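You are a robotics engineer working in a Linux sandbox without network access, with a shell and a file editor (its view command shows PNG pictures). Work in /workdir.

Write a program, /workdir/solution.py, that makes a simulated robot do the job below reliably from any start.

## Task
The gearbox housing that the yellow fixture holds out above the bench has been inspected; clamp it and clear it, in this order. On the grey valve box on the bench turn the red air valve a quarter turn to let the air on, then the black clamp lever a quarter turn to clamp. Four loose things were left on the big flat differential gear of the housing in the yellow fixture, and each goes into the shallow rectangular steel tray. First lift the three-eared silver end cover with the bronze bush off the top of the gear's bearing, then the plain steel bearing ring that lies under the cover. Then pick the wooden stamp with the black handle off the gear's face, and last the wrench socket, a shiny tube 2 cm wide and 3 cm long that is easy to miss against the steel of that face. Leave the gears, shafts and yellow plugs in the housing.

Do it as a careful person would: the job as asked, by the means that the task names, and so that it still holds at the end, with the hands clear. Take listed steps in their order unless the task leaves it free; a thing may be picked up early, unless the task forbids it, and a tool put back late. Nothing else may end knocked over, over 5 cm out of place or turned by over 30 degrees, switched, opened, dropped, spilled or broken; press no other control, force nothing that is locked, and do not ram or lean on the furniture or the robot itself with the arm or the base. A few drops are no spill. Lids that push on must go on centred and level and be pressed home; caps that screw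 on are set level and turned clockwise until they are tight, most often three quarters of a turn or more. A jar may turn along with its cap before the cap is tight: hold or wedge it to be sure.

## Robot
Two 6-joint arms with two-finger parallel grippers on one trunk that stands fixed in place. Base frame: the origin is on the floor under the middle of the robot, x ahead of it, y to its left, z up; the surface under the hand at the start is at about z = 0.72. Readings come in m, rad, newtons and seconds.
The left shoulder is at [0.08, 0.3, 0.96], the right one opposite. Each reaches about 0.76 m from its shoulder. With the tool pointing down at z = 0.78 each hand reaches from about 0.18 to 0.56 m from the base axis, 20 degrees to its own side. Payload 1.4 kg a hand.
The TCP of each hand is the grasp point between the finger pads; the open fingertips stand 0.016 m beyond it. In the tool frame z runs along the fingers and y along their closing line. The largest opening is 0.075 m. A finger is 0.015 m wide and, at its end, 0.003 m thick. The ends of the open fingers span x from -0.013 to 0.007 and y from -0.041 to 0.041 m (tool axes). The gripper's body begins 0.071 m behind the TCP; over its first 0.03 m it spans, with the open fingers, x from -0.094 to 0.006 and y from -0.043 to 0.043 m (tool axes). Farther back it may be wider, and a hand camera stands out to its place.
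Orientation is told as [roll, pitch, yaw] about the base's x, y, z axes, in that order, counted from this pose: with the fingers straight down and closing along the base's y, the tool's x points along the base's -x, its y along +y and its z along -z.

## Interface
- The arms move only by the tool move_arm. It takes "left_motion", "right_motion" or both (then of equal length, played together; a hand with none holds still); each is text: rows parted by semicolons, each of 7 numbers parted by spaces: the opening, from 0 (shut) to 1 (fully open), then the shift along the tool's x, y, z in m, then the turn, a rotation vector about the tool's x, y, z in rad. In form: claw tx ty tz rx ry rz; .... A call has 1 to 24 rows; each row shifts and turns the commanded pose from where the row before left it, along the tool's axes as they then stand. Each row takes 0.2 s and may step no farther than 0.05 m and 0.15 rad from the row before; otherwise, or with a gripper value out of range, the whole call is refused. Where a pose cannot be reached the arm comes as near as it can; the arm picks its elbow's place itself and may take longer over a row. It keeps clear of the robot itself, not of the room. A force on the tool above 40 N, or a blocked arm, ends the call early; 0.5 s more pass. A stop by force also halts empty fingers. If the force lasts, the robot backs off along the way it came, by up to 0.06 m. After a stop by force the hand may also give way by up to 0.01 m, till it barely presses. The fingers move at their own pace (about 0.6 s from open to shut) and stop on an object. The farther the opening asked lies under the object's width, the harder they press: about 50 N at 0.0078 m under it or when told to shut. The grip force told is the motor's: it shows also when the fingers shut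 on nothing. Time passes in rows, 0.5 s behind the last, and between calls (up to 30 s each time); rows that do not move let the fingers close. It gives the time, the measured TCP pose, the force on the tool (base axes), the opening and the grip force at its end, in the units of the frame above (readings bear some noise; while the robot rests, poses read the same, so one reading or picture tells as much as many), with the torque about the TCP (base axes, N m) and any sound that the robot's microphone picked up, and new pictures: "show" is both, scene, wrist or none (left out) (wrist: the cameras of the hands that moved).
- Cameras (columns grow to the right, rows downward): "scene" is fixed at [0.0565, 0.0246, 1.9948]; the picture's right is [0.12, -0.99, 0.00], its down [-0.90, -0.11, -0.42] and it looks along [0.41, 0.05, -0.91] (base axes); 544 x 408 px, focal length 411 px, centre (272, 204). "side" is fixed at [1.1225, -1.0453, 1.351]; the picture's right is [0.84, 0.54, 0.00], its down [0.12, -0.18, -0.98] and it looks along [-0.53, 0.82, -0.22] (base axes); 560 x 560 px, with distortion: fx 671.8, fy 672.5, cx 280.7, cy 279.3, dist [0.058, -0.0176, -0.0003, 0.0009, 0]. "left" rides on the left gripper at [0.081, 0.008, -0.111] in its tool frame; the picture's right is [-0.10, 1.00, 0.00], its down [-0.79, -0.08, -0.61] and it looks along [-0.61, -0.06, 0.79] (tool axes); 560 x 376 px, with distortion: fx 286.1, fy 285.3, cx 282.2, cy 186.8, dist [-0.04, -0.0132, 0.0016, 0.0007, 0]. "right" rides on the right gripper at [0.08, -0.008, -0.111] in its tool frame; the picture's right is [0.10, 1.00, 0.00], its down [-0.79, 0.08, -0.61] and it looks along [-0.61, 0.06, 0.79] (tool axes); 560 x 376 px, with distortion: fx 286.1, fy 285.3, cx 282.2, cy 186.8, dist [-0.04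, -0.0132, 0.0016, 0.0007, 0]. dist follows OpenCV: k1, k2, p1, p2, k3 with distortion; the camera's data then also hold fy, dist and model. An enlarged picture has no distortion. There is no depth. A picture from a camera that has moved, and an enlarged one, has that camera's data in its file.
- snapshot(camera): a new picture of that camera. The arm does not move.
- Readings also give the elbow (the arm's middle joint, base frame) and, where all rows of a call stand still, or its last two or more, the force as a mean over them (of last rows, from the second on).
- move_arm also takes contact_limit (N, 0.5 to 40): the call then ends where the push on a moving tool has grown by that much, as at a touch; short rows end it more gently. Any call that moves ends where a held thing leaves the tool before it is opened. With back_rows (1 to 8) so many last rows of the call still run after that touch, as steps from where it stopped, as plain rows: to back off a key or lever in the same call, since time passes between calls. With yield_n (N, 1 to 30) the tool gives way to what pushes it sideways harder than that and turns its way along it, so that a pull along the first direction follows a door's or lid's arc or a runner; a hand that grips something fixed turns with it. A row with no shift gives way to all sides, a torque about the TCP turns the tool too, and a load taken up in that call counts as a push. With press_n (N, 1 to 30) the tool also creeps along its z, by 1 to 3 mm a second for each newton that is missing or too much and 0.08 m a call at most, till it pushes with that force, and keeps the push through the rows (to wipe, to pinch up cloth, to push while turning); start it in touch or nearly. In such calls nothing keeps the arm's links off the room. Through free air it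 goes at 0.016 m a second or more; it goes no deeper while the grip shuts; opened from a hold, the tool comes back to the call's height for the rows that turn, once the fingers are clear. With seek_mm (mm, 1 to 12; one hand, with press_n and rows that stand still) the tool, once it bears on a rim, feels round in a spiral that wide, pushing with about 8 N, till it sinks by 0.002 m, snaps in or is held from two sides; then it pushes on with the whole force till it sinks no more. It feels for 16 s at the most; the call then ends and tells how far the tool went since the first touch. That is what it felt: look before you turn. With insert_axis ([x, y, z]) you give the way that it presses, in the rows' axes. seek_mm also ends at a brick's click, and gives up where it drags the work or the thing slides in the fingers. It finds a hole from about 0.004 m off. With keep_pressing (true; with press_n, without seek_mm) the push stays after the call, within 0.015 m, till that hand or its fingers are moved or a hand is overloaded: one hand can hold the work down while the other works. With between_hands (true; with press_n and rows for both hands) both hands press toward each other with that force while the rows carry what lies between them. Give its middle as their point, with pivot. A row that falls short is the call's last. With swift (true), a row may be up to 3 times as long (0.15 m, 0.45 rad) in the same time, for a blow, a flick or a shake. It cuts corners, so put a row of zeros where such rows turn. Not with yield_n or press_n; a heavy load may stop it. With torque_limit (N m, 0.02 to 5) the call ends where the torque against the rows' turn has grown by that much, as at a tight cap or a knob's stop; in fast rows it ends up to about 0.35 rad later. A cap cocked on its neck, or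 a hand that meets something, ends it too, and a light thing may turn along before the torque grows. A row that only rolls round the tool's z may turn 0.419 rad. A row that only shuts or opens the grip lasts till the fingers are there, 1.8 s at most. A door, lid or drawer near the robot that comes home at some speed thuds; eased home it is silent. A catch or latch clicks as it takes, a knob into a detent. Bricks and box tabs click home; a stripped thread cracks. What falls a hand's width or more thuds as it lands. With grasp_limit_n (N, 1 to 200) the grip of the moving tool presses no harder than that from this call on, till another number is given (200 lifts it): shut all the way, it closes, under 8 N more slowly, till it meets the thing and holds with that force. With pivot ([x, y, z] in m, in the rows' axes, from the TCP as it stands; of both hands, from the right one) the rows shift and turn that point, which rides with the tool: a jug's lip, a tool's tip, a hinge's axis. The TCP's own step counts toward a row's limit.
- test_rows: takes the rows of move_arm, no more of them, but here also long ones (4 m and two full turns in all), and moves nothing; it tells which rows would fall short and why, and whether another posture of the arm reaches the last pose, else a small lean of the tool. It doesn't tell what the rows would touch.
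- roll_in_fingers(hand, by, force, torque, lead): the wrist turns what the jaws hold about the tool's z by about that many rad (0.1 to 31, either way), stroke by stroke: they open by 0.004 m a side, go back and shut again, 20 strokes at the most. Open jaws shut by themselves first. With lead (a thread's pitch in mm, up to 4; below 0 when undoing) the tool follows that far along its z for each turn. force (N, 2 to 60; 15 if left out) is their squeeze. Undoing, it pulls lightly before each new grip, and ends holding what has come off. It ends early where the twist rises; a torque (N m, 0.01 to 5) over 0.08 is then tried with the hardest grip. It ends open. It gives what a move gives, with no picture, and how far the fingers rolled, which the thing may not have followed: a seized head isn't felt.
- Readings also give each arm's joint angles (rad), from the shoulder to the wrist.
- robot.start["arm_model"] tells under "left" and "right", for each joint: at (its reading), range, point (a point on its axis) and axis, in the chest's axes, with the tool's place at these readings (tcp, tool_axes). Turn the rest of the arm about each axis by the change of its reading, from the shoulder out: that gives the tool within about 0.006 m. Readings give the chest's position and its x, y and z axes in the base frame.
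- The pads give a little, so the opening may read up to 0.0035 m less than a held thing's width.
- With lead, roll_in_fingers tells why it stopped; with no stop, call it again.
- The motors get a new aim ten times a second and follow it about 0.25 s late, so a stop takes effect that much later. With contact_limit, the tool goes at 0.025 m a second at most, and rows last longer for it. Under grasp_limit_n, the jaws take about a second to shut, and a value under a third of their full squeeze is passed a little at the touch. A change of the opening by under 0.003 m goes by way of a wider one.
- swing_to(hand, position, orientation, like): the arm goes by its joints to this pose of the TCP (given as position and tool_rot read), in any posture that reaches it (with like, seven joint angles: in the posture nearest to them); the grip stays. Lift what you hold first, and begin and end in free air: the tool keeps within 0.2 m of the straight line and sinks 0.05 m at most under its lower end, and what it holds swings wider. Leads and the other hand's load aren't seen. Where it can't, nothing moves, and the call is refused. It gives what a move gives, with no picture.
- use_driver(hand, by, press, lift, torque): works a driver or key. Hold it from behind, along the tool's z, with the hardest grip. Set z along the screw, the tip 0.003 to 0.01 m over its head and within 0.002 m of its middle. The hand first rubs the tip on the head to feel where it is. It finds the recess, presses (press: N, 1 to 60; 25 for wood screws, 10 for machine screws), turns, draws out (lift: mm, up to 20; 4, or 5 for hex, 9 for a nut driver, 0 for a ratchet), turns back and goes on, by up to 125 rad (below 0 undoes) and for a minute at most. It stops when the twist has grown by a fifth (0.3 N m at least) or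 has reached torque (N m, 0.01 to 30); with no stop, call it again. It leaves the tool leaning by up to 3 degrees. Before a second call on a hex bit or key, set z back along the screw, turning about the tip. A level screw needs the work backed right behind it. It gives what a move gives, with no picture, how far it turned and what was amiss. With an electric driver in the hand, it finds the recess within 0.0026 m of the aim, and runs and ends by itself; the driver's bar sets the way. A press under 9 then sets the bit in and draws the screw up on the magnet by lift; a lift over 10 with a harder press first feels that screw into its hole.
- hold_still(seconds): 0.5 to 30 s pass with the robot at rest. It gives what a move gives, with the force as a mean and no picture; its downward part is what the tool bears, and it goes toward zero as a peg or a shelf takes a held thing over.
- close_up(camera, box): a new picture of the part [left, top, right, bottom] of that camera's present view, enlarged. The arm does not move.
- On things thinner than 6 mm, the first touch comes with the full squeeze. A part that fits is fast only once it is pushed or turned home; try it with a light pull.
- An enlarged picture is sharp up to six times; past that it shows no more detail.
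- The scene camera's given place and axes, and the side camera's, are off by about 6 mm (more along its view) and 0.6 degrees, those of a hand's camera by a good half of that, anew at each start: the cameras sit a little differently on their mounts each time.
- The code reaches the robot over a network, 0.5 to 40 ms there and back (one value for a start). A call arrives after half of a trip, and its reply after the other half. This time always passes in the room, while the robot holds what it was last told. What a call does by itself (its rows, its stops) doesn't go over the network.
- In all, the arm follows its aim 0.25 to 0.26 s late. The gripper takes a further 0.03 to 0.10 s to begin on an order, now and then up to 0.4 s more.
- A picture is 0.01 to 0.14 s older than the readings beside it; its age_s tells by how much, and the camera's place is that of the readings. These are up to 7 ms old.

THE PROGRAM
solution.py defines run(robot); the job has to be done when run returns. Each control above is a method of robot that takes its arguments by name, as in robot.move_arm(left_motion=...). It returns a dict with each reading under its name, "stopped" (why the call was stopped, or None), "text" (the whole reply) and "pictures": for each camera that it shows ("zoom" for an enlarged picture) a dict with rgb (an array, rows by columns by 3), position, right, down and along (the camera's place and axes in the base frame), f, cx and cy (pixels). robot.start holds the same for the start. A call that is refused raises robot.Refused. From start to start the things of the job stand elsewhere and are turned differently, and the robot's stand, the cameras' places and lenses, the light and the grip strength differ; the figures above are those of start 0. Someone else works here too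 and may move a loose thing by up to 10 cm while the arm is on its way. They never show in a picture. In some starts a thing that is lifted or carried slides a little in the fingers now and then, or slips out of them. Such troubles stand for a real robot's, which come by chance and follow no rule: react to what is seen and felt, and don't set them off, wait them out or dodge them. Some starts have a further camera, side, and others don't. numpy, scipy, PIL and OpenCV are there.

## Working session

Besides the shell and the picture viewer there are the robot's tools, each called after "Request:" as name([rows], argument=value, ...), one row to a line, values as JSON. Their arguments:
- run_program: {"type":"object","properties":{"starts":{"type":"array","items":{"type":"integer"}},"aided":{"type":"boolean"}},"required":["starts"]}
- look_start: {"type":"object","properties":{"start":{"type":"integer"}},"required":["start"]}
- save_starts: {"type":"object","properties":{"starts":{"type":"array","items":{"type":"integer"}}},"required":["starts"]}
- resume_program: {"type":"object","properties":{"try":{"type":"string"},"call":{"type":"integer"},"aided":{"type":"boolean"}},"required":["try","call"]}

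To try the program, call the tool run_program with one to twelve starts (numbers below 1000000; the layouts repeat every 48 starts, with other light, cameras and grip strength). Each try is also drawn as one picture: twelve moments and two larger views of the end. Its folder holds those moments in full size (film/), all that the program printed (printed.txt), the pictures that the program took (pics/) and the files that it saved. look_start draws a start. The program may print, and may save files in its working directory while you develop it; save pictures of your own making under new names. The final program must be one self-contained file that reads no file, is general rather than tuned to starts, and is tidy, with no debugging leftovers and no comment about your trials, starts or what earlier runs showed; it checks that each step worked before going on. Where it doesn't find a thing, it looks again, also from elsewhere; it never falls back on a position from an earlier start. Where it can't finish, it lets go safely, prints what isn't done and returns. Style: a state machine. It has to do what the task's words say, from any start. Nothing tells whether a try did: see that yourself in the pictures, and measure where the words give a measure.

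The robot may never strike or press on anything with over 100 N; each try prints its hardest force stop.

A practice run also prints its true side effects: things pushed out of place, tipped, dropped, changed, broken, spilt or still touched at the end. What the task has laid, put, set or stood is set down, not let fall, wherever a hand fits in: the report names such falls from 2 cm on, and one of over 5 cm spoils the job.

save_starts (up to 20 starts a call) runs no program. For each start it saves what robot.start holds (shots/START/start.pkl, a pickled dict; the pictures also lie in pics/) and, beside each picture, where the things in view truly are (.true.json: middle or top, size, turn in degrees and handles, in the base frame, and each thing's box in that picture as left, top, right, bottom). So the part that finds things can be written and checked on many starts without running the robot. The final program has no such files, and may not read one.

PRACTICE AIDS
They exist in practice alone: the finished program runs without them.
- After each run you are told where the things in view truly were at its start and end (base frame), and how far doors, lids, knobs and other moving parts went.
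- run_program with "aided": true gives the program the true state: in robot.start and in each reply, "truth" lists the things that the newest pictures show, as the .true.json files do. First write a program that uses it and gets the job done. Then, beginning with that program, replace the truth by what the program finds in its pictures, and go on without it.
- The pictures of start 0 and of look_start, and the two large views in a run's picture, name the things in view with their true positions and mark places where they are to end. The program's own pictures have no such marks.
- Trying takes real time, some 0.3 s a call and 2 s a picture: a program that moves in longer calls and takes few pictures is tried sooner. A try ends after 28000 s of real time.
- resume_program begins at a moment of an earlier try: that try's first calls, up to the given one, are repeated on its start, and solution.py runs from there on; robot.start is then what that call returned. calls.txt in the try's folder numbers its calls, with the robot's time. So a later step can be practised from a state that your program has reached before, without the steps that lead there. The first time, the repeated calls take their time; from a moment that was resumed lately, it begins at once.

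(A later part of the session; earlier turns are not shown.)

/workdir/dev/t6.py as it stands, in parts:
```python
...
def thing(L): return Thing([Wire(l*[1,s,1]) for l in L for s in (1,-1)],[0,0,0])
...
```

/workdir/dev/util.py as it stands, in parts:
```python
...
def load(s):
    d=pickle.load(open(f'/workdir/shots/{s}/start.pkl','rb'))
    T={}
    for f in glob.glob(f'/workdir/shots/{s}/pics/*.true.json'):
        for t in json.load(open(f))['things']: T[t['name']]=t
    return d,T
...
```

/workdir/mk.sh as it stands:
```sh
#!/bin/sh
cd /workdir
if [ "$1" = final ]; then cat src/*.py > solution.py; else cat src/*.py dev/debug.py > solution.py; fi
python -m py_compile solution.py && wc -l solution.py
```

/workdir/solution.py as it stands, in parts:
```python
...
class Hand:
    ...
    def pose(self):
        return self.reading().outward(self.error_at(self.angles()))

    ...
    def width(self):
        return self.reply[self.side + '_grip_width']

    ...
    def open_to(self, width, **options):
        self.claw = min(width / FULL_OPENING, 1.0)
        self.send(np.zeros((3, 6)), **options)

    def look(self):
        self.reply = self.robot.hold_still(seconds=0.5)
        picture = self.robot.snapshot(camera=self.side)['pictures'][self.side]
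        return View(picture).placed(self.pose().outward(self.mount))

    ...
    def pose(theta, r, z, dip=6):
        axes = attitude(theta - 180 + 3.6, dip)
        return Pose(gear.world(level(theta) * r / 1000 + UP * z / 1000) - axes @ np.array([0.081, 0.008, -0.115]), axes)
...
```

```bash
cd /workdir; cat runs/024_start0/log.txt | cut -c1-220 | head -150; ls runs/024_start0
```

```text
[  0.0] STATE survey end cover real 1
[  0.0]   seek other4 [] at [ 866.5 -571.2] yaw -41 moved [8.  7.5] e 0.07 t 0.51
[  0.0]   seek other4 [] at [ 596.9 -131.4] yaw 0 moved [ 2.2 19.6] e 0.53 t 0.90
[  0.0]   seek other4 [] at [1254.4 -142.6] yaw -101 moved [ 14.5 -10.9] e 0.13 t 0.44
[  0.0]   seek other4 [] at [1329.1 -593.2] yaw -93 moved [29.7 -7.1] e 0.09 t 0.21
[  0.0]     TRUTH red air valve [ 580. -146.  794.] None None
[  0.0]     TRUTH black clamp lever [ 596. -255.  794.] None None
[  0.0]     TRUTH bearing end cover [ 630.  246. 1227.] -90.0 [1.217, 1.237]
[  0.0]     TRUTH steel drip tray [365. -30. 732.] -38.0 [0.72, 0.745]
[  0.0]     TRUTH bearing outer ring [ 627.  249. 1209.] -90.0 [1.201, 1.217]
[  0.0]     TRUTH inspection stamp [ 558.  208. 1195.] -59.0 [1.161, 1.229]
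[  0.0]     TRUTH socket [ 565.  290. 1175.] -90.0 [1.161, 1.189]
[  0.0]   seek other4 [1] at [ 596.3 -132.1] yaw 0 moved [-0.6 -0.7] e 0.57 t 0.97
[  0.0]   seek other7 [] at [642.3 251.9] yaw 0 moved [ 42.3 251.9] e 0.32 t 0.71
[  0.0]   seek other7 [2] at [642.5 251.9] yaw 0 moved [ 0.3 -0. ] e 0.30 t 0.70
[  0.0]   seek other32 [3] at [640.  255.5] yaw 0 moved [-2.6  3.6] e 0.63 t 0.00
[  0.0]   seek steel drip tray [] at [379.5 -29.8] yaw -38 moved [-40.5 -29.8] e 0.67 t 0.00
[  0.0] STATE view_levers end cover real 11
[  8.4]   move [ 518.1 -210.6  890. ] dip 62 miss [ 3.2  1.8 -2.7] lag [ 3.2  1.8 -2.7] w 0.2 elbow 1.573
[  8.4]   register levers 4 e 0.80 off [15.1 -5.1 -6.2] [0.2 3.1 0.6] change [15.1 -5.1 -6.2] [0.2 3.1 0.6] q [-0.5  0.9 -0.5  2.8 -0.   0.2] [24.   0.2  0.8]
[  8.4]   seek other2 [5] at [ 596.3 -132.1] yaw -91 moved [ 0. -0.] e 0.64 t 1.00
[  8.4] STATE turn_lever end cover real 17
[ 12.4]   move [ 561.3 -169.6  860.5] dip 62 miss [-1.3  0.8 -0.4] lag [ 1.9  2.6 -3.2] w 0.2 elbow 1.473
[ 13.9]   move [ 561.3 -169.6  835.5] dip 62 miss [-4.7 -0.8 -3.8] lag [-2.8  1.7 -7.2] w 0.2 elbow 1.51
[ 15.9]   move [ 561.3 -169.6  795.5] dip 62 miss [-0.4 -1.1 -0.5] lag [-3.2  0.6 -7.6] w 0.2 elbow 1.573
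[ 17.0]   move [ 569.4 -174.9  795.5] dip 62 miss [ 3.8 -2.2  3.5] lag [ 0.6 -1.6 -4. ] w 0.2 elbow 1.553
[ 18.2]   move [ 573.8 -176.8  795.5] dip 62 miss [ 1.5 -1.2  0.4] lag [ 2.1 -2.8 -3.5] w 0.2 elbow 1.504
[ 19.3]   move [ 581.5 -179.1  795.5] dip 62 miss [ 9.  -2.5  0.5] lag [11.1 -5.4 -2.5] w 0.2 elbow 1.468
[ 20.5]   move [ 581.5 -179.1  795.5] dip 62 miss [ 8.2 -2.1  0.4] lag [19.2 -7.5 -1.7] w 0.2 elbow 1.468
[ 21.7]   move [ 583.  -179.4  795.5] dip 62 miss [-4.7 -0.5 -0.1] lag [14.6 -8.1 -2. ] w 0.2 elbow 1.454
[ 23.0]   move [ 597.4 -179.5  795.5] dip 62 miss [-7.8  5.4  0.5] lag [ 6.8 -2.7 -1.8] w 0.2 elbow 1.365
[ 24.1]   move [ 612.6 -174.4  795.5] dip 62 miss [ 2.9  5.2 -0. ] lag [ 9.6  2.7 -1.6] w 0.2 elbow 1.237
[ 25.3]   move [ 616.7 -171.8  795.5] dip 62 miss [ 1.1  2.4 -0.4] lag [10.6  5.1 -1.9] w 0.2 elbow 1.194
[ 26.4]   move [ 622.8 -166.7  795.5] dip 62 miss [-5.6 -0.5  0.3] lag [ 5.1  4.6 -1.9] w 0.2 elbow 1.127
[ 27.6]   move [ 631.4 -155.1  795.5] dip 62 miss [ 1.2  5.9 -0.3] lag [ 6.2 10.5 -2.2] w 0.2 elbow 1.047
[ 28.7]   move [ 633.3 -150.7  795.5] dip 62 miss [-2.3 -1.3 -0.4] lag [ 3.8  9.2 -2.6] w 0.2 elbow 0.986
[ 29.9]   heard heard: click
[ 29.9]   move [ 636.1 -139.9  795.5] dip 62 miss [-1.1  6.  -0.4] lag [ 2.7 15.2 -3. ] w 0.2 elbow 0.946
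[ 30.8]   move [ 636.1 -139.9  795.5] dip 62 miss [-0.8  5.  -0.3] lag [ 1.8 20.2 -3.2] w 0.2 elbow 0.93
[ 31.8]   move [ 636.1 -139.9  795.5] dip 62 miss [-1.1  4.6 -0.5] lag [ 0.5 24.9 -3.6] w 0.2 elbow 0.925
[ 32.7]   move [ 636.1 -139.9  795.5] dip 62 miss [-1.2  4.3 -0.5] lag [-0.7 29.2 -4.1] w 0.2 elbow 0.941
[ 34.3]   move [ 637.3 -144.2  795.9] dip 62 miss [-0.4  2.7 -1.9] lag [-0.4  2.7 -1.9] w 0.2 elbow 0.944
[ 35.4]   move [ 637.7 -146.8  857.8] dip 62 miss [ 1.   1.1 10.6] lag [ 0.8  1.1 10.8] w 0.2 elbow 0.778
[ 35.4] STATE view_levers end cover real 44
[ 37.2]   move [ 518.1 -210.6  890. ] dip 62 miss [0.2 0.  3.2] lag [ 0.1 -0.   3.3] w 0.2 elbow 1.691
[ 37.2]     TRUTH red air valve [ 596. -130.  794.] None None
[ 37.2]   register levers 6 e 0.76 off [15.3 -3.5 -7.4] [0.  3.4 0.2] change [-0.1  1.7 -0.9] [-0.2  0.2 -0.4] q [-0.4  0.9 -0.5  3.  -0.1 -0.1] [24.8  1.3  0.5]
[ 37.2]   seek other2 [7] at [ 596.3 -132.1] yaw 0 moved [0. 0.] e 0.68 t 1.00
[ 37.2] STATE turn_lever end cover real 51
[ 40.9]   move [ 627.6 -229.1  860.9] dip 66 miss [-0.4 -2.6 -9.7] lag [ 0.1 -2.6 -6.5] w 0.2 elbow 0.951
[ 42.6]   move [ 627.6 -229.1  835.9] dip 66 miss [-1.   0.2 -1.4] lag [-0.9 -2.4 -7.9] w 0.2 elbow 0.951
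[ 44.6]   move [ 627.6 -229.1  795.9] dip 66 miss [-1.1  0.2 -1.3] lag [-2.  -2.2 -9.1] w 0.2 elbow 1.028
[ 45.8]   move [ 633.4 -238.7  795.9] dip 66 miss [2.3 0.7 3.7] lag [ 0.2 -1.5 -5.3] w 0.2 elbow 1.021
[ 46.9]   move [ 636.4 -247.8  795.9] dip 66 miss [-0.5 -2.9  0.6] lag [-0.3 -4.5 -4.7] w 0.2 elbow 0.993
[ 48.1]   move [ 637.3 -254.2  795.9] dip 66 miss [ 0.2 -8.1 -0.3] lag [ -0.  -12.7  -5. ] w 0.2 elbow 0.974
[ 49.2]   move [ 637.4 -255.8  795.9] dip 66 miss [ 0.  -9.  -0.2] lag [  0.1 -21.8  -5.2] w 0.2 elbow 0.972
[ 50.4]   move [ 637.4 -255.8  795.9] dip 66 miss [-0.2 -7.9 -0.1] lag [ -0.  -29.8  -5.3] w 0.2 elbow 0.977
[ 51.5]   move [ 637.4 -257.4  795.9] dip 66 miss [ 0.3 -8.3  0.2] lag [  0.3 -38.1  -5.1] w 0.2 elbow 0.979
[ 52.7]   move [ 637.4 -259.   795.9] dip 66 miss [-3.2 24.5 -0.4] lag [ -3.1 -13.3  -5.7] w 0.2 elbow 0.977
[ 54.0]   move [ 626.8 -287.   795.9] dip 66 miss [-12.5   1.8   0.6] lag [-15.4 -11.7  -5.6] w 0.2 elbow 1.077
[ 55.4]   move [ 639.2 -288.8  795.3] dip 64 miss [-0.3 -1.8 -0.7] lag [-0.3 -1.8 -0.7] w 0.2 elbow 1.079
[ 56.6]   move [ 639.5 -287.1  856. ] dip 64 miss [ 2.8  0.3 12.4] lag [ 2.6  0.3 12.7] w 0.2 elbow 0.951
[ 56.6] STATE view_levers end cover real 73
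[ 58.3]   move [ 518.1 -210.6  890. ] dip 62 miss [0.5 1.4 5.4] lag [0.4 1.4 5.6] w 0.2 elbow 1.714
[ 58.3]     TRUTH black clamp lever [ 589. -268.  794.] None None
[ 58.3]   register levers 8 e 0.78 off [15.8 -5.1 -7.2] [0.1 3.6 0.4] change [ 0.5 -1.7  0.3] [0.1 0.2 0.2] q [-0.5  0.9 -0.6  3.2 -0.1 -0.1] [25.9  0.5  0.8]
[ 58.3]   seek other2 [9] at [ 596.7 -257.1] yaw -54 moved [ 0. -0.] e 0.55 t 0.67
[ 58.3] STATE turn_lever end cover real 77
[ 62.0]   move [ 637.3 -261.1  860.9] dip 66 miss [-0.2 -3.3 -8.6] lag [ 0.5 -2.1 -3.1] w 0.2 elbow 0.862
[ 63.9]   move [ 637.3 -261.1  835.9] dip 66 miss [-1.9  1.5 -5.6] lag [-1.4 -0.5 -8.8] w 0.2 elbow 0.876
[ 65.8]   move [ 637.3 -261.1  795.9] dip 66 miss [-1.1  1.2  0.7] lag [-2.5  0.7 -8.1] w 0.2 elbow 0.977
[ 67.0]   move [ 635.1 -272.1  795.9] dip 66 miss [-0.5 -4.9  5. ] lag [-3.  -4.3 -3.1] w 0.2 elbow 1.021
[ 68.1]   move [ 633.3 -276.6  795.9] dip 66 miss [-0.8 -3.3  4.8] lag [-3.8 -7.6  1.7] w 0.2 elbow 1.047
[ 69.3]   move [ 630.2 -282.2  795.9] dip 66 miss [-1.9 -2.   2. ] lag [-5.7 -9.7  3.6] w 0.2 elbow 1.08
[ 70.4]   move [ 626.4 -287.4  795.9] dip 66 miss [-2.5 -1.6 -1.4] lag [ -8.1 -11.4   2. ] w 0.2 elbow 1.117
[ 71.6]   move [ 621.9 -292.   795.9] dip 66 miss [-5.5 -3.7 -2.4] lag [-13.5 -15.1  -0.7] w 0.2 elbow 1.141
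[ 72.7]   move [ 619.5 -294.   795.9] dip 66 miss [ 0.8  4.9 -1.9] lag [-12.8 -10.   -2.6] w 0.2 elbow 1.175
[ 73.9]   heard heard: click
[ 73.9]   move [ 608.3 -300.3  795.9] dip 66 miss [-3.7  1.3 -2.4] lag [-16.4  -8.8  -5.2] w 0.2 elbow 1.265
[ 74.8]   move [ 605.3 -301.4  795.9] dip 66 miss [-6.5  0.2 -2.4] lag [-22.8  -8.8  -7.9] w 0.2 elbow 1.286
[ 76.0]   move [ 605.3 -301.4  795.9] dip 66 miss [-5.2  0.3 -2.4] lag [-27.9  -8.6 -10.7] w 0.2 elbow 1.297
[ 77.7]   move [ 610.5 -301.7  798.3] dip 65 miss [-1.2 -1.4 -0.5] lag [-1.2 -1.4 -0.6] w 0.2 elbow 1.297
[ 78.9]   move [ 611.7 -300.2  858.8] dip 64 miss [ 1.9 -0.   9.6] lag [1.7 0.  9.9] w 0.2 elbow 1.185
[ 78.9] STATE view_levers end cover real 91
[ 80.4]   move [ 518.1 -210.6  890. ] dip 62 miss [0.8 0.2 5.2] lag [0.7 0.3 5.3] w 0.2 elbow 1.714
[ 80.4]     TRUTH black clamp lever [ 580. -271.  794.] None None
[ 80.4]   register levers 10 e 0.78 off [16.  -5.5 -7.2] [-0.1  3.5  0.4] change [ 0.1 -0.3  0.1] [-0.2 -0.1  0.1] q [-0.5  0.9 -0.6  3.1 -0.3 -0. ] [25.8 -0.3  0.8]
[ 80.4]   seek other2 [11] at [ 596.7 -257.1] yaw -91 moved [0. 0.] e 0.67 t 0.73
[ 80.4] STATE leave_levers end cover real 96
[ 86.0]   move [ 272.7 -529.5  980. ] dip 80 miss [-1.9 -0.6 -6.1] lag [-1.2 -0.4 -0.7] w 74.6 elbow 1.628
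[ 86.0] STATE view_gear end cover real 98
[ 89.8]   move [ 413.4  271.5 1270. ] dip 30 miss [ 1.4 -0.7 -0.8] lag [ 1.4 -0.7 -0.8] w 69.1 elbow 0.88
[ 89.8]   seek bearing end cover [12] at [644.4 251.7] yaw 0 moved [ 1.9 -0.2] e 0.45 t 0.62
[ 89.8]   seek inspection stamp [13] at [572.6 213.4] yaw -60 moved [-70.  -38.5] e 0.54 t 0.39
[ 89.8]   seek inspection stamp [14] at [572.5 213.4] yaw -60 moved [-0.1 -0. ] e 0.55 t 0.38
[ 89.8]   register gear 15 e 0.39 off [17.   2.6 -3.4] [-0.   0.5  0.2] change [17.   2.6 -3.4] [-0.   0.5  0.2] q [-0.1  0.9  0.5 -0.9 -0.1 -0.3] [9.6 2.5 1.6]
[ 89.8] STATE approach end cover real 112
[ 89.8]   plan_grip [ 640.6  252.  1234.6] heading -5 dip 16 gap 9.2 local 
[103.3]   move [ 554.4  259.4 1289.4] dip 16 miss [ 1.7 -0.7  0.1] lag [ 3.1 -1.3 -0.9] w 69.1 elbow 0.688
[103.3]   register gear 16 e 0.46 off [13.9  5.2 -2.3] [0.3 0.5 0.9] change [-3.   2.4  2.9] [0.3 0.1 0.7] q [-0.2  0.6  0.3 -0.4 -0.5 -1. ] [9.1 4.3 3.1]
[103.3]   seek bearing end cover [17] at [643.3 252. ] yaw 0 moved [-1.1  0.3] e 0.42 t 0.65
[107.1]   move [ 587.9  256.5 1268.1] dip 16 miss [ 0.9 -0.6 -1.8] lag [ 2.9 -2.2 -2.7] w 69.1 elbow 0.724
[107.1]   register gear 18 e 0.46 off [13.1  5.5 -2.2] [0.7 0.6 1.7] change [-0.4  0.3  0.6] [0.4 0.1 0.8] q [-0.2  0.6  0.2 -0.2 -0.8 -1.7] [9.4 5.3 3.7]
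[107.1]   seek bearing end cover [19] at [645.4 252.4] yaw 0 moved [1.  0.7] e 0.41 t 0.68
[110.8]   move [ 608.   254.8 1255.3] dip 16 miss [ 1.6 -0.8 -0.9] lag [ 3.7 -2.2 -2.3] w 69.1 elbow 0.71
[110.8]   register gear 20 e 0.40 off [13.1  5.6 -2.3] [1.  1.  1.9] change [0.1 0.  0.1] [0.4 0.4 0.2] q [-0.2  0.5  0.2  0.4 -1.2 -1.9] [11.1  6.2  4.7]
[110.8]   seek bearing end cover [21] at [644. 251.] yaw 0 moved [-0.4 -0.7] e 0.35 t 0.51
[110.8] STATE close_in end cover real 135
[114.5]   move [ 623.3  253.5 1245.6] dip 16 miss [ 0.3 -0.1  0.7] lag [ 4.  -1.7 -1.7] w 69.1 elbow 0.723
[115.9]   move [ 640.6  252.  1234.6] dip 16 miss [-2.3  1.  -1.9] lag [ 1.8 -0.8 -3.6] w 69.1 elbow 0.663
[115.9] STATE take end cover real 138
[117.2]   jaws 0.0 0.0533 F [0.7 0.5 0.9]
[118.8]   move [ 638.6  251.4 1265.2] dip 15 miss [-0.2  0.1 24. ] lag [ 1.4 -0.7 16.6] w 53.3 elbow 0.445
[120.2]   move [ 638.6  251.4 1265.2] dip 15 miss [-7.2  1.2 15.1] lag [-4.3  0.4 27.8] w 53.2 elbow 0.429
[121.5]   move [ 638.6  251.4 1265.2] dip 15 miss [-2.9  0.3  6.8] lag [-5.6  0.5 30.8] w 53.2 elbow 0.483
[123.8]   move [ 413.4  271.5 1270. ] dip 30 miss [  4.1  -0.7 -17.6] lag [-1.  -0.2 12. ] w 53.2 elbow 0.866
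[123.8] STATE carry end cover real 147
[126.7]   move [383.5 274.1 950. ] dip 58 miss [ 6.4  1.1 -9.6] lag [5.4 0.9 2.4] w 53.2 elbow 2.124
[126.7]     TRUTH bearing end cover [369. 273. 950.] -93.0 [0.913, 0.988]
[126.7]   seek steel drip tray [] at [379.6 -29.6] yaw -38 moved [0.1 0.2] e 0.65 t 0.00
[130.0]   move [366.1 -14.8 870. ] dip 62 miss [-2.1 -6.7  2.3] lag [ 3.4 -5.9  4.7] w 52.8 elbow 1.784
[130.0]     TRUTH bearing end cover [364.   2. 858.] -133.0 [0.815, 0.901]
[130.0]   register tray 22 e 0.51 off [12.8  6.   1.6] [-1.2  1.5  1.3] change [12.8  6.   1.6] [-1.2  1.5  1.3] q [-0.2  0.1 -0.5  1.8  1.2 -1.5] [11.6 -1.7  1.8]
[130.0] STATE lay_down end cover real 156
[130.0]   plan_place [366.1 -68.7 744. ] heading -48 dip 36 gap 18.8 local [ 13.2 -39.2  24. ]
[134.1]   move [366.1 -68.7 824. ] dip 36 miss [ 0.2 -0.5  2.8] lag [ 3.6 -6.3  7.4] w 52.8 elbow 2.201
[134.1]     TRUTH bearing end cover [350. -63. 808.] -133.0 [0.781, 0.834]
[134.1]   register tray 23 e 0.63 off [14.9  8.6 -3.2] [0.3 1.7 1.9] change [-0.1  4.2 -1.9] [1.7 0.4 0.6] q [-0.3  0.1 -0.3  1.9 -0.6 -2.1] [15.6  3.6  1.7]
[137.1]   move [366.1 -68.7 804. ] dip 36 miss [-0.4 -0.3  0.1] lag [ 3.4 -6.6  7.5] w 52.8 elbow 2.22
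[138.3]   move [366.1 -68.7 788.1] dip 36 miss [0.7 0.3 0.3] lag [ 4.  -6.2  7.8] w 52.8 elbow 2.222
[139.8]   move [366.1 -68.7 760.1] dip 36 miss [ 2.  -1.2  1.1] lag [ 6.  -7.4  8.9] w 52.8 elbow 2.224
[141.4]   move [366.1 -68.7 744. ] dip 36 miss [ -2.9   4.9 -10.7] lag [ -2.7   4.8 -10.8] w 53.3 elbow 2.21
[143.6]   jaws 0.9200000000000002 0.0691 F [-0.3  0.6  0.3]
[145.5]   move [360.7 -62.7 784.9] dip 36 miss [-1.4  1.7  2.7] lag [-1.4  1.7  2.7] w 69.1 elbow 2.25
[147.7]   move [366.1 -14.8 870. ] dip 62 miss [ 2.5 -1.3 -5. ] lag [ 1.1  0.4 -2.3] w 69.1 elbow 1.827
[147.7]     TRUTH bearing end cover [353. -75. 734.] -128.0 [0.724, 0.744]
[147.7]   register tray 24 e 0.72 off [16.   6.7  0.5] [0.4 1.4 1.8] change [ 2.8 -3.   0.9] [ 0.1 -0.3 -0. ] q [-0.3  0.3 -0.4  1.5 -0.6 -2.1] [17.3  2.1  2.7]
[147.7]   seek bearing end cover [25] at [368.1 -74.4] yaw -43 moved [-1.3 -2.1] e 0.50 t 0.75
[147.7] STATE view_gear bearing ring real 173
[154.0]   move [ 413.4  271.5 1270. ] dip 30 miss [-2.1  0.9  2. ] lag [-1.1  1.4 -0.5] w 74.9 elbow 0.969
[154.0]   seek bearing outer ring [26] at [642.6 254.8] yaw 0 moved [0.1 2.9] e 0.60 t 0.00
[154.0]   seek inspection stamp [27] at [572.4 213.4] yaw -60 moved [-0.1  0. ] e 0.53 t 0.38
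[154.0]   odd_spot [ 578.5  293.9 1161. ] 2.61
[154.0]   register gear 28 e 0.38 off [14.3  6.2 -0. ] [0.8 1.4 1.3] change [1.5 1.2 0.3] [-0.2  0.3 -0.6] q [-0.1  0.8  0.2  0.3 -1.  -1.3] [11.   7.9  7. ]
[154.0] STATE approach bearing ring real 182
[154.0]   plan_grip [ 639.5  257.2 1212. ] heading -38 dip 14 gap 7.9 local 
[164.4]   move [ 570.3  310.5 1263.7] dip 14 miss [ 1.9  1.2 -1.6] lag [ 0.8  2.3 -2.4] w 74.9 elbow 0.576
[164.4]   register gear 29 e 0.47 off [14.5  7.  -0.4] [0.9 0.8 0.3] change [ 0.5 -0.9  0.6] [-0.2  0.2  0.1] q [ 0.   0.7  0.2  0.7 -0.6 -1.4] [12.2  7.4  7.7]
[164.4]   seek bearing outer ring [30] at [642.6 254.1] yaw 0 moved [ 0.  -0.7] e 0.61 t 0.00
[167.8]   move [ 597.2  289.8 1243.6] dip 14 miss [ 2.4 -2.1 -2.5] lag [ 3.2  0.2 -4.8] w 74.9 elbow 0.665
calls.txt
d001.jpg
d002.jpg
d003.jpg
d004.jpg
d005.jpg
d006.jpg
d007.jpg
d008.jpg
d009.jpg
d010.jpg
d011.jpg
d012.jpg
d013.jpg
d014.jpg
d015.jpg
d016.jpg
d017.jpg
d018.jpg
d019.jpg
d020.jpg
d021.jpg
d022.jpg
d023.jpg
d024.jpg
d025.jpg
d026.jpg
d027.jpg
d028.jpg
d029.jpg
d030.jpg
d031.jpg
d032.jpg
d033.jpg
d034.jpg
d035.jpg
d036.jpg
d037.jpg
d038.jpg
d039.jpg
d040.jpg
d041.jpg
d042.jpg
d043.jpg
d044.jpg
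d045.jpg
d046.jpg
d047.jpg
d048.jpg
d049.jpg
d050.jpg
d051.jpg
d052.jpg
d053.jpg
d054.jpg
d055.jpg
d056.jpg
d057.jpg
d058.jpg
film
film.png
log.txt
look004.pkl
look006.pkl
look008.pkl
look010.pkl
look015.pkl
look016.pkl
look018.pkl
look020.pkl
look022.pkl
look023.pkl
look024.pkl
look028.pkl
look029.pkl
look031.pkl
look033.pkl
look035.pkl
look036.pkl
look037.pkl
look040.pkl
look041.pkl
look043.pkl
look045.pkl
look047.pkl
look048.pkl
look049.pkl
look051.pkl
look052.pkl
look053.pkl
look054.pkl
look055.pkl
look056.pkl
look057.pkl
moves.txt
pics
printed.txt
solution.py
```

View /workdir/start0/pics/000_side.png

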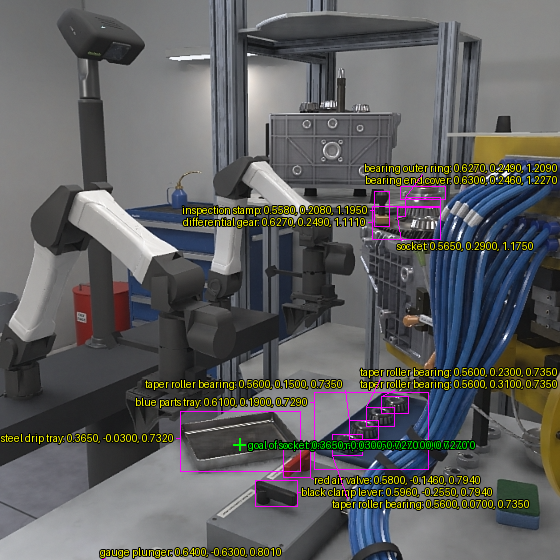

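```bash
cd /workdir; cat dev/far.py; cat dev/lib.py; cat dev/sh.py; cat dev/jl.py
```

```text
from lib import *
np.set_printoptions(precision=1)
seen={}
for n in range(48):
    tj=json.load(open(f'/workdir/shots/{n}/pics/000_scene.true.json')); tj=tj['things'] if isinstance(tj,dict) else tj
    c=[t for t in tj if t['name']=='bearing outer ring'][0]['centre']; seen.setdefault(tuple(np.round(c[:2],3)),[]).append(n)
for k in sorted(seen): print(k,seen[k])
st=pickle.load(open('/workdir/shots/4/start.pkl','rb')); ch=Chain(st,'left')
def margin(pose,err):
    # radial reserve (mm) of the wrist against the elbow at 0.42
    p=Pose(pose.at-err[6:],pose.axes)
    lo,hi=-0.06,0.08
    u=np.array([0.74,0,0.67])
    for _ in range(10):
        m=(lo+hi)/2
        if ch.solve(Pose(p.at+u*m,p.axes),0.42,err[:6])[1]: lo=m
        else: hi=m
    return lo*1000
err=np.r_[np.radians([0.2,-0.7,-0.4,-2.8,-0.4,2.8]),-0.0182,-0.0028,-0.0031]
g=np.array([0.6808,0.293,FACE_Z])
print('cover')
for h,hd,d,s in((16.5,11,6,4),(16.5,11,6,8),(26,0,4,8),(26,0,6,8),(26,0,8,8),(26,0,6,10)):
    p=Pose(g+UP*(0.056+h/1000),attitude(hd,d)).moved(back=s/1000); c=p.point([0.081,0.008,-0.111])
    print(h,hd,d,s,'margin %.1f'%margin(p,err),'cam',(c-g)*1000)
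print('ring')
for h in(0,4,10):
  for hd in(-33,-27,-20,20):
    print(h,hd,['%d: %.0f (r %.0f)'%(d,margin(p,err),1000*np.linalg.norm((p.point([0.081,0.008,-0.111])-g)[:2])) for d in(2,4,6,8,10) for p in[Pose(g+UP*(0.04+h/1000),attitude(hd,d)).moved(back=0.008)]])
import glob as _g
for _f in sorted(_g.glob('/workdir/src/*.py')): exec(compile(open(_f).read(),_f,'exec'))
from util import load,loadpic,sheet
import glob,time,pickle,json
np.set_printoptions(suppress=True,linewidth=200,precision=4)
def draw(view,pairs,s=1,flip=False,col=(255,0,0),im=None,txt=None):
    if im is None: im=cv2.resize(view.rgb,None,fx=s,fy=s,interpolation=cv2.INTER_CUBIC) if s!=1 else view.rgb.copy()
    if pairs is not None and len(pairs):
      for u,v in np.rint((view.pixels(pairs[:,0])+0.5)*s-0.5).astype(int):
        if 0<=u<im.shape[1] and 0<=v<im.shape[0]: im[v,u]=col; im[v,max(u-1,0)]=col
    if flip: im=im[::-1,::-1].copy()
    if txt: cv2.putText(im,txt,(4,16),0,0.5,(255,255,0),1,cv2.LINE_AA)
    return im
def truth_things(T):
    g=np.array(T['bearing outer ring']['centre']); yaw=T['bearing outer ring']['yaw']+90
    gear=Thing(GEAR+HOUSING,[g[0],g[1],FACE_Z],yaw)
    foot=lambda n:[*T[n]['centre'][:2],T[n]['foot_top_z'][0]]
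    return dict(gear=gear,ring=Thing(RING,foot('bearing outer ring')),cover=Thing(COVER,foot('bearing end cover')),
      stamp=Thing(STAMP,foot('inspection stamp'),T['inspection stamp']['yaw']),socket=Thing(SOCKET,foot('socket')),
      tray=Thing(TRAY,foot('steel drip tray'),T['steel drip tray']['yaw']),box=Thing(VALVE_BOX,T['red air valve']['pivot'],yaw),
      red=Thing(lever('red'),T['red air valve']['pivot'],yaw-90),black=Thing(lever('black'),T['black clamp lever']['pivot'],yaw))

def show(view,things,s=1,flip=False,txt=None,others=()):
    return draw(view,Sketch(view,things,others,0,3000).pairs,s,flip,txt=txt)

SH={'COVER':COVER,'RING':RING,'STAMP':STAMP,'SOCKET':SOCKET,'TRAY':TRAY,'VALVE_BOX':VALVE_BOX,'gear':GEAR+HOUSING,'red':lever('red'),'black':lever('black')}
def loadlook(f):
    L=pickle.load(open(f,'rb')); rgb=cv2.imdecode(L['jpg'],1)
    a=L['axes']; v=View(dict(position=L['eye'],right=a[:,0],down=a[:,1],along=a[:,2],f=L['f'],cx=L['centre'][0]+.5,cy=L['centre'][1]+.5,rgb=rgb))
    L['view']=v; L['th']=[Thing(SH[n],at,yaw) for n,at,yaw in L['things']]; L['names']=[t[0] for t in L['things']]; L['file']=f
    return L
def crop(view,things,box,s,txt=None):
    im=show(view,things,s); x0,y0,x1,y1=box; im=im[y0*s:y1*s,x0*s:x1*s][::-1,::-1].copy()
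    if txt: cv2.putText(im,txt,(4,16),0,0.5,(255,255,0),1,cv2.LINE_AA)
    return im
import sys,cv2,glob,numpy as np
from util import sheet
run=sys.argv[1]; ns=[int(a) for a in sys.argv[2].split(',')]; cols=int(sys.argv[3]) if len(sys.argv)>3 else 3; sc=float(sys.argv[4]) if len(sys.argv)>4 else 0.55
d=glob.glob(f'/workdir/runs/{run}')[0]
ims=[cv2.resize(cv2.imread(glob.glob(f'{d}/**/d{n:03d}.jpg',recursive=True)[0]),None,fx=sc,fy=sc,interpolation=cv2.INTER_AREA) for n in ns]
sheet(ims,cols,'/tmp/v/a.png',rgb=False)
import sys,re,pickle,numpy as np
sys.path.insert(0,'/workdir/dev')
import glob
src=''.join(open(f).read() for f in sorted(glob.glob('/workdir/src/*.py')))
exec(src)
np.set_printoptions(suppress=True,linewidth=220,precision=1)
st=pickle.load(open('/workdir/shots/4/start.pkl','rb'))
print(st['arm_model']['left']['range'], st['arm_model']['left']['point'], st['arm_model']['left']['tcp'],st['arm_model']['left']['axis'])
ch={s:Chain(st,s) for s in('left','right')}
run=sys.argv[1]; t0=float(sys.argv[2]); t1=float(sys.argv[3])
prev={}
for l in open(f'/workdir/runs/{run}/moves.txt'):
    t=float(l[1:l.index(']')]); side=l.split(']')[1].split()[0]; n=int(l.split(']')[1].split()[1])
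    g=re.findall(r'\[([^\[\]]*)\]',l)
    f=lambda s:np.array([float(x) for x in s.replace(',',' ').split()])
    cmd,d,r,F,q=map(f,g[1:6]); q=q[ch[side].free]
    J=ch[side].forward(q)[1]
    dq=np.linalg.solve(J,np.r_[d/1000,np.radians(r)])
    qc=q-dq
    if t0<=t<=t1 and side in prev:
        print('%6.1f'%t,side[0],'%2d'%n,'dcmd',np.array2string(np.degrees(qc-prev[side]),formatter={'float':lambda x:'%6.1f'%x}),'read-cmd',np.array2string(np.degrees(dq),formatter={'float':lambda x:'%5.1f'%x}),'F',F)
    prev[side]=qc
```

```bash
cd /workdir; grep -h "jaws 0.0 " runs/*/log.txt | awk '{for(i=1;i<=NF;i++) if($i=="jaws") printf "%s ", $(i+2)}'; echo; grep -l "jaws 0.0 0.02[6-9]" runs/*/log.txt; python - <<'E'
import json
t=json.load(open('/workdir/shots/4/pics/000_scene.true.json'))
t=t['things'] if isinstance(t,dict) else t
for x in t:
    if any(k in x['name'] for k in('cover','ring','stamp','socket','differential','tray')): print(x)
E
cd dev; python far.py | tail -22; python jl.py 024_start4 0 0 | head -3
```

```text
0.0002 0.0532 0.0678 0.0224 0.0002 0.0531 0.0676 0.0228 0.0 0.0 0.0526 0.0 0.0 0.0 0.0 0.0 0.0497 0.0002 0.0532 0.0669 0.0 0.0533 0.0673 0.0495 0.0659 0.0228 0.02 0.0495 0.0495 0.0533 0.0679 0.0226 0.0202 0.0529 0.0675 0.0225 0.0001 
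{'name': 'bearing end cover', 'centre': [0.68, 0.296, 1.227], 'size': [0.084, 0.084, 0.02], 'yaw': -90.0, 'tilt': 0, 'foot_top_z': [1.217, 1.237], 'box': [296, 97, 332, 130]}
{'name': 'steel drip tray', 'centre': [0.426, -0.122, 0.732], 'size': [0.17, 0.21, 0.025], 'yaw': -46.0, 'tilt': 0, 'foot_top_z': [0.72, 0.745], 'box': [253, 270, 318, 344]}
{'name': 'bearing outer ring', 'centre': [0.677, 0.299, 1.209], 'size': [0.069, 0.066, 0.016], 'yaw': -90.0, 'tilt': 0, 'foot_top_z': [1.201, 1.217], 'box': [299, 109, 320, 132]}
{'name': 'inspection stamp', 'centre': [0.608, 0.258, 1.195], 'size': [0.05, 0.026, 0.068], 'yaw': -59.0, 'tilt': 0, 'foot_top_z': [1.161, 1.229], 'box': [283, 135, 304, 157]}
{'name': 'socket', 'centre': [0.615, 0.34, 1.175], 'size': [0.024, 0.021, 0.028], 'yaw': -90.0, 'tilt': 0, 'foot_top_z': [1.161, 1.189], 'box': [280, 114, 287, 125]}
{'name': 'taper roller bearing', 'centre': [0.61, 0.28, 0.735], 'size': [0.055, 0.055, 0.022], 'yaw': -60.0, 'tilt': 0, 'foot_top_z': [0.724, 0.746], 'box': [278, 178, 294, 193]}
{'name': 'taper roller bearing', 'centre': [0.61, 0.36, 0.735], 'size': [0.055, 0.055, 0.022], 'yaw': -90.0, 'tilt': 0, 'foot_top_z': [0.724, 0.746], 'box': [270, 160, 285, 175]}
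{'name': 'taper roller bearing', 'centre': [0.61, 0.2, 0.735], 'size': [0.055, 0.055, 0.022], 'yaw': -30.0, 'tilt': 0, 'foot_top_z': [0.724, 0.746], 'box': [287, 196, 303, 212]}
{'name': 'blue parts tray', 'centre': [0.66, 0.24, 0.729], 'size': [0.34, 0.2, 0.018], 'yaw': -90.0, 'tilt': 0, 'foot_top_z': [0.72, 0.738], 'box': [261, 155, 345, 240]}
{'name': 'taper roller bearing', 'centre': [0.61, 0.12, 0.735], 'size': [0.055, 0.055, 0.022], 'yaw': 0.0, 'tilt': 0, 'foot_top_z': [0.724, 0.746], 'box': [296, 215, 312, 231]}
{'name': 'differential gear', 'centre': [0.677, 0.299, 1.111], 'size': [0.189, 0.189, 0.18], 'yaw': -39.0, 'tilt': 0, 'foot_top_z': [1.021, 1.201], 'box': [274, 93, 347, 165]}
(np.float64(0.677), np.float64(0.249)) [2, 14, 21, 22, 25, 31, 33, 42]
(np.float64(0.677), np.float64(0.299)) [4, 15, 16, 20, 45]
cover
16.5 11 6 4 margin -3.1 cam [-122.1  -15.6    4. ]
16.5 11 6 8 margin -0.7 cam [-126.   -16.3    4.4]
26 0 4 8 margin 4.0 cam [-124.4    8.     9.5]
26 0 6 8 margin -3.5 cam [-126.8    8.    13.9]
26 0 8 8 margin -11.3 cam [-129.1    8.    18.3]
26 0 6 10 margin -2.3 cam [-128.8    8.    14.1]
ring
0 -33 ['2: 10 (r 122)', '4: 2 (r 125)', '6: -5 (r 127)', '8: -13 (r 129)', '10: -20 (r 132)']
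0 -27 ['2: 19 (r 122)', '4: 12 (r 125)', '6: 5 (r 127)', '8: -3 (r 129)', '10: -11 (r 132)']
0 -20 ['2: 28 (r 122)', '4: 21 (r 125)', '6: 14 (r 127)', '8: 6 (r 129)', '10: -1 (r 132)']
0 20 ['2: 27 (r 122)', '4: 20 (r 125)', '6: 13 (r 127)', '8: 5 (r 129)', '10: -2 (r 132)']
4 -33 ['2: 7 (r 122)', '4: 0 (r 125)', '6: -7 (r 127)', '8: -15 (r 129)', '10: -23 (r 132)']
4 -27 ['2: 17 (r 122)', '4: 10 (r 125)', '6: 2 (r 127)', '8: -5 (r 129)', '10: -13 (r 132)']
4 -20 ['2: 25 (r 122)', '4: 18 (r 125)', '6: 11 (r 127)', '8: 4 (r 129)', '10: -4 (r 132)']
4 20 ['2: 25 (r 122)', '4: 18 (r 125)', '6: 10 (r 127)', '8: 3 (r 129)', '10: -5 (r 132)']
10 -33 ['2: 4 (r 122)', '4: -4 (r 125)', '6: -11 (r 127)', '8: -19 (r 129)', '10: -27 (r 132)']
10 -27 ['2: 13 (r 122)', '4: 6 (r 125)', '6: -2 (r 127)', '8: -9 (r 129)', '10: -17 (r 132)']
10 -20 ['2: 22 (r 122)', '4: 15 (r 125)', '6: 7 (r 127)', '8: -0 (r 129)', '10: -8 (r 132)']
10 20 ['2: 21 (r 122)', '4: 14 (r 125)', '6: 6 (r 127)', '8: -1 (r 129)', '10: -9 (r 132)']
[[-2.58309, 3.01942], [-1.53589, 2.05949], [0.0, 0.0], [0.03491, 3.05433], [-1.53589, 1.53589], [0.03491, 3.10669], [-2.05949, 2.05949]] [[0.06, 0.3, -0.0409], [0.08, 0.3001, 0.0], [0.08, 0.3001, 0.0], [0.1969, 0.3007, 0.2367], [0.4415, 0.302, 0.1754], [0.4807, 0.3023, 0.1012], [0.441, 0.3018, 0.0661]] [0.3963, 0.301, -0.0647] [[0.0, 0.0, -1.0], [-0.0054, 1.0, 0.0], [0.0, 0.0, 0.0], [-0.0054, 1.0, 0.0], [-0.0054, 1.0, 0.0], [1.0, 0.0054, -0.0052], [0.0051, 0.0067, 1.0]]
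```

```bash
cd /workdir/dev; python sh.py 024_start0 20,31,33,25 2 0.7
```

```text
(no output)
```

View /tmp/v/a.png

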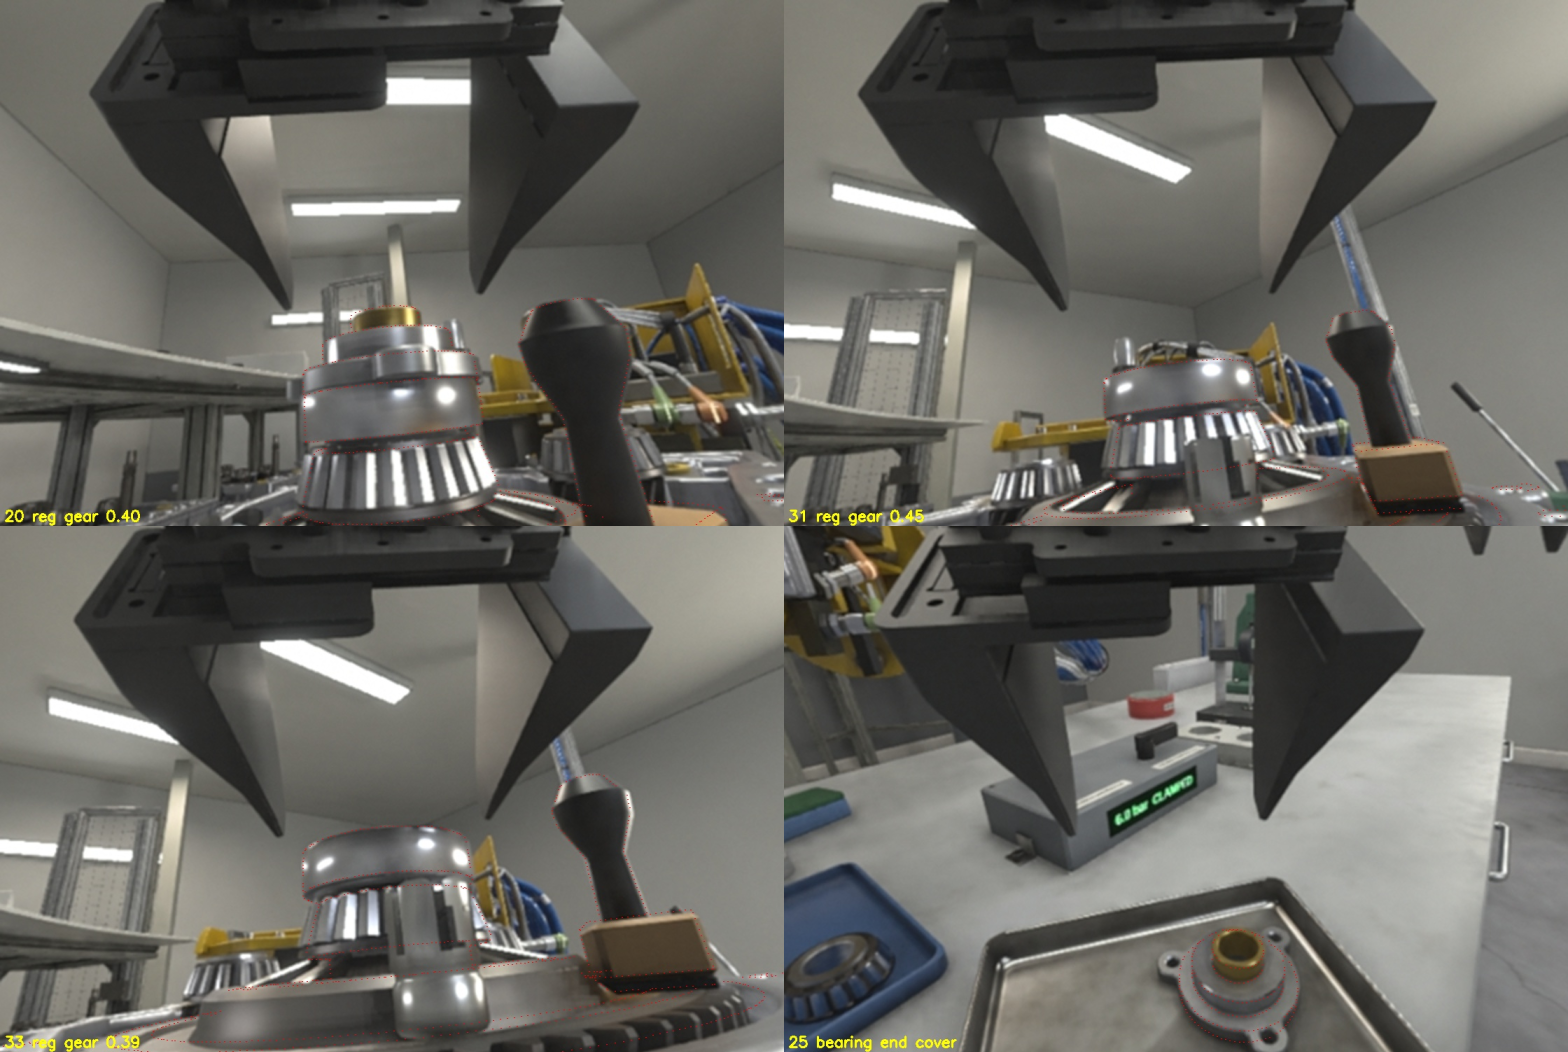

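```bash
cd /workdir; ./mk.sh; cat >> solution.py <<'E'

_i=Job.__init__
def _init(self,robot):
    _i(self,robot); self.cover.hold=0.029; self.cover.opening=0.046; self.cover.width=0.029
Job.__init__=_init
def view_levers(self):
    self.turned=list(LEVERS); return self.view_gear
Job.view_levers=view_levers
def take(self):
    h=self.picker; h.open_to(0.0); print('width',h.width(), h.pose().at-self.cover.thing.at); h.look()
Job.take=take
E
```

```text
1144 solution.py
```

Request:
run_program(starts=[0], aided=true)

```text
start 0: the program ran to its end; ended at 30 s after 21 calls; force stops 0; side effects: end cover bush is still touched; picture: runs/031_start0/film.png
truly, at the start (base frame, m): red air valve middle [0.58, -0.146, 0.794], turned to 0.0 degrees (shut 0.0, open 90.0); black clamp lever middle [0.596, -0.255, 0.794], turned to 90.0 degrees (shut 0.0, open 90.0); bearing end cover middle [0.63, 0.246, 1.227], turned -90.0 degrees; steel drip tray middle [0.365, -0.03, 0.732], turned -38.0 degrees; bearing outer ring middle [0.627, 0.249, 1.209], turned -90.0 degrees; inspection stamp middle [0.558, 0.208, 1.195], turned -59.0 degrees; socket middle [0.565, 0.29, 1.175], turned -90.0 degrees; taper roller bearing middle [0.56, 0.31, 0.735], turned -90.0 degrees; taper roller bearing middle [0.56, 0.23, 0.735], turned -60.0 degrees; taper roller bearing middle [0.56, 0.15, 0.735], turned -30.0 degrees; blue parts tray middle [0.61, 0.19, 0.729], turned -90.0 degrees; plugs drawer middle [0.386, -0.07, 0.597], slid to 0.0 (shut 0.0, open 0.36); taper roller bearing middle [0.56, 0.07, 0.735], turned 0.0 degrees; bolts drawer middle [0.386, -0.57, 0.597], slid to 0.0 (shut 0.0, open 0.36); differential gear middle [0.627, 0.249, 1.111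], turned -39.0 degrees; gauge plunger middle [0.64, -0.63, 0.801], slid to -0.0 (shut 0.0, open 0.037)
truly, at the end (base frame, m): red air valve middle [0.58, -0.146, 0.794], turned to 0.0 degrees (shut 0.0, open 90.0); black clamp lever middle [0.596, -0.255, 0.794], turned to 90.0 degrees (shut 0.0, open 90.0); bearing end cover middle [0.63, 0.247, 1.227], turned -90.0 degrees; steel drip tray middle [0.365, -0.03, 0.732], turned -38.0 degrees; bearing outer ring middle [0.627, 0.249, 1.209], turned -90.0 degrees; inspection stamp middle [0.558, 0.208, 1.195], turned -59.0 degrees; socket middle [0.565, 0.29, 1.175], turned -90.0 degrees; bronze bush middle [0.63, 0.247, 1.238], slid to 0.0 (shut 0.0, open 0.011); differential gear middle [0.627, 0.249, 1.111], turned -39.0 degrees; short-pinion output shaft middle [0.682, 0.135, 1.082], turned -22.0 degrees; wide-gear output shaft middle [0.758, 0.261, 1.079], turned -5.0 degrees; gearbox housing middle [0.706, 0.218, 1.061], turned -39.0 degrees; yellow dust plug middle [0.743, 0.053, 1.151], turned -66.0 degrees; input shaft middle [0.786, 0.173, 1.125], turned 12.0 degrees; yellow dust plug middle [0.857, 0.227, 1.151], turned -66.0 degrees; yellow clamp jaw middle [0.904, 0.12, 1.191], slid to 0.0007 (shut -0.003, open 0.04)
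truly, parts that move: red air valve turns from 0 (shut) to 90 (open) degrees: 0 at the start, 0 to 0 on the way, 0 at the end; black clamp lever turns from 0 (shut) to 90 (open) degrees: 90 at the start, 90 to 90 on the way, 90 at the end; plugs drawer slides from 0 (shut) to 360 (open) mm: 0 at the start, 0 to 0 on the way, 0 at the end; bolts drawer slides from 0 (shut) to 360 (open) mm: 0 at the start, 0 to 0 on the way, 0 at the end; gauge plunger slides from 0 (shut) to 37 (open) mm: -0 at the start, -0 to -0 on the way, -0 at the end; bronze bush slides from 0 (shut) to 11 (open) mm: 0 at the start, 0 to 0 on the way, 0 at the end; yellow clamp jaw slides from -3 (shut) to 40 (open) mm: 0.7 at the start, 0.7 to 0.7 on the way, 0.7 at the end
width 0.0291 [-0.  0.  0.]
Not done: the end cover.
Not done: the bearing ring.
Not done: the stamp.
Not done: the socket.
[ 29.2] END real 47
```

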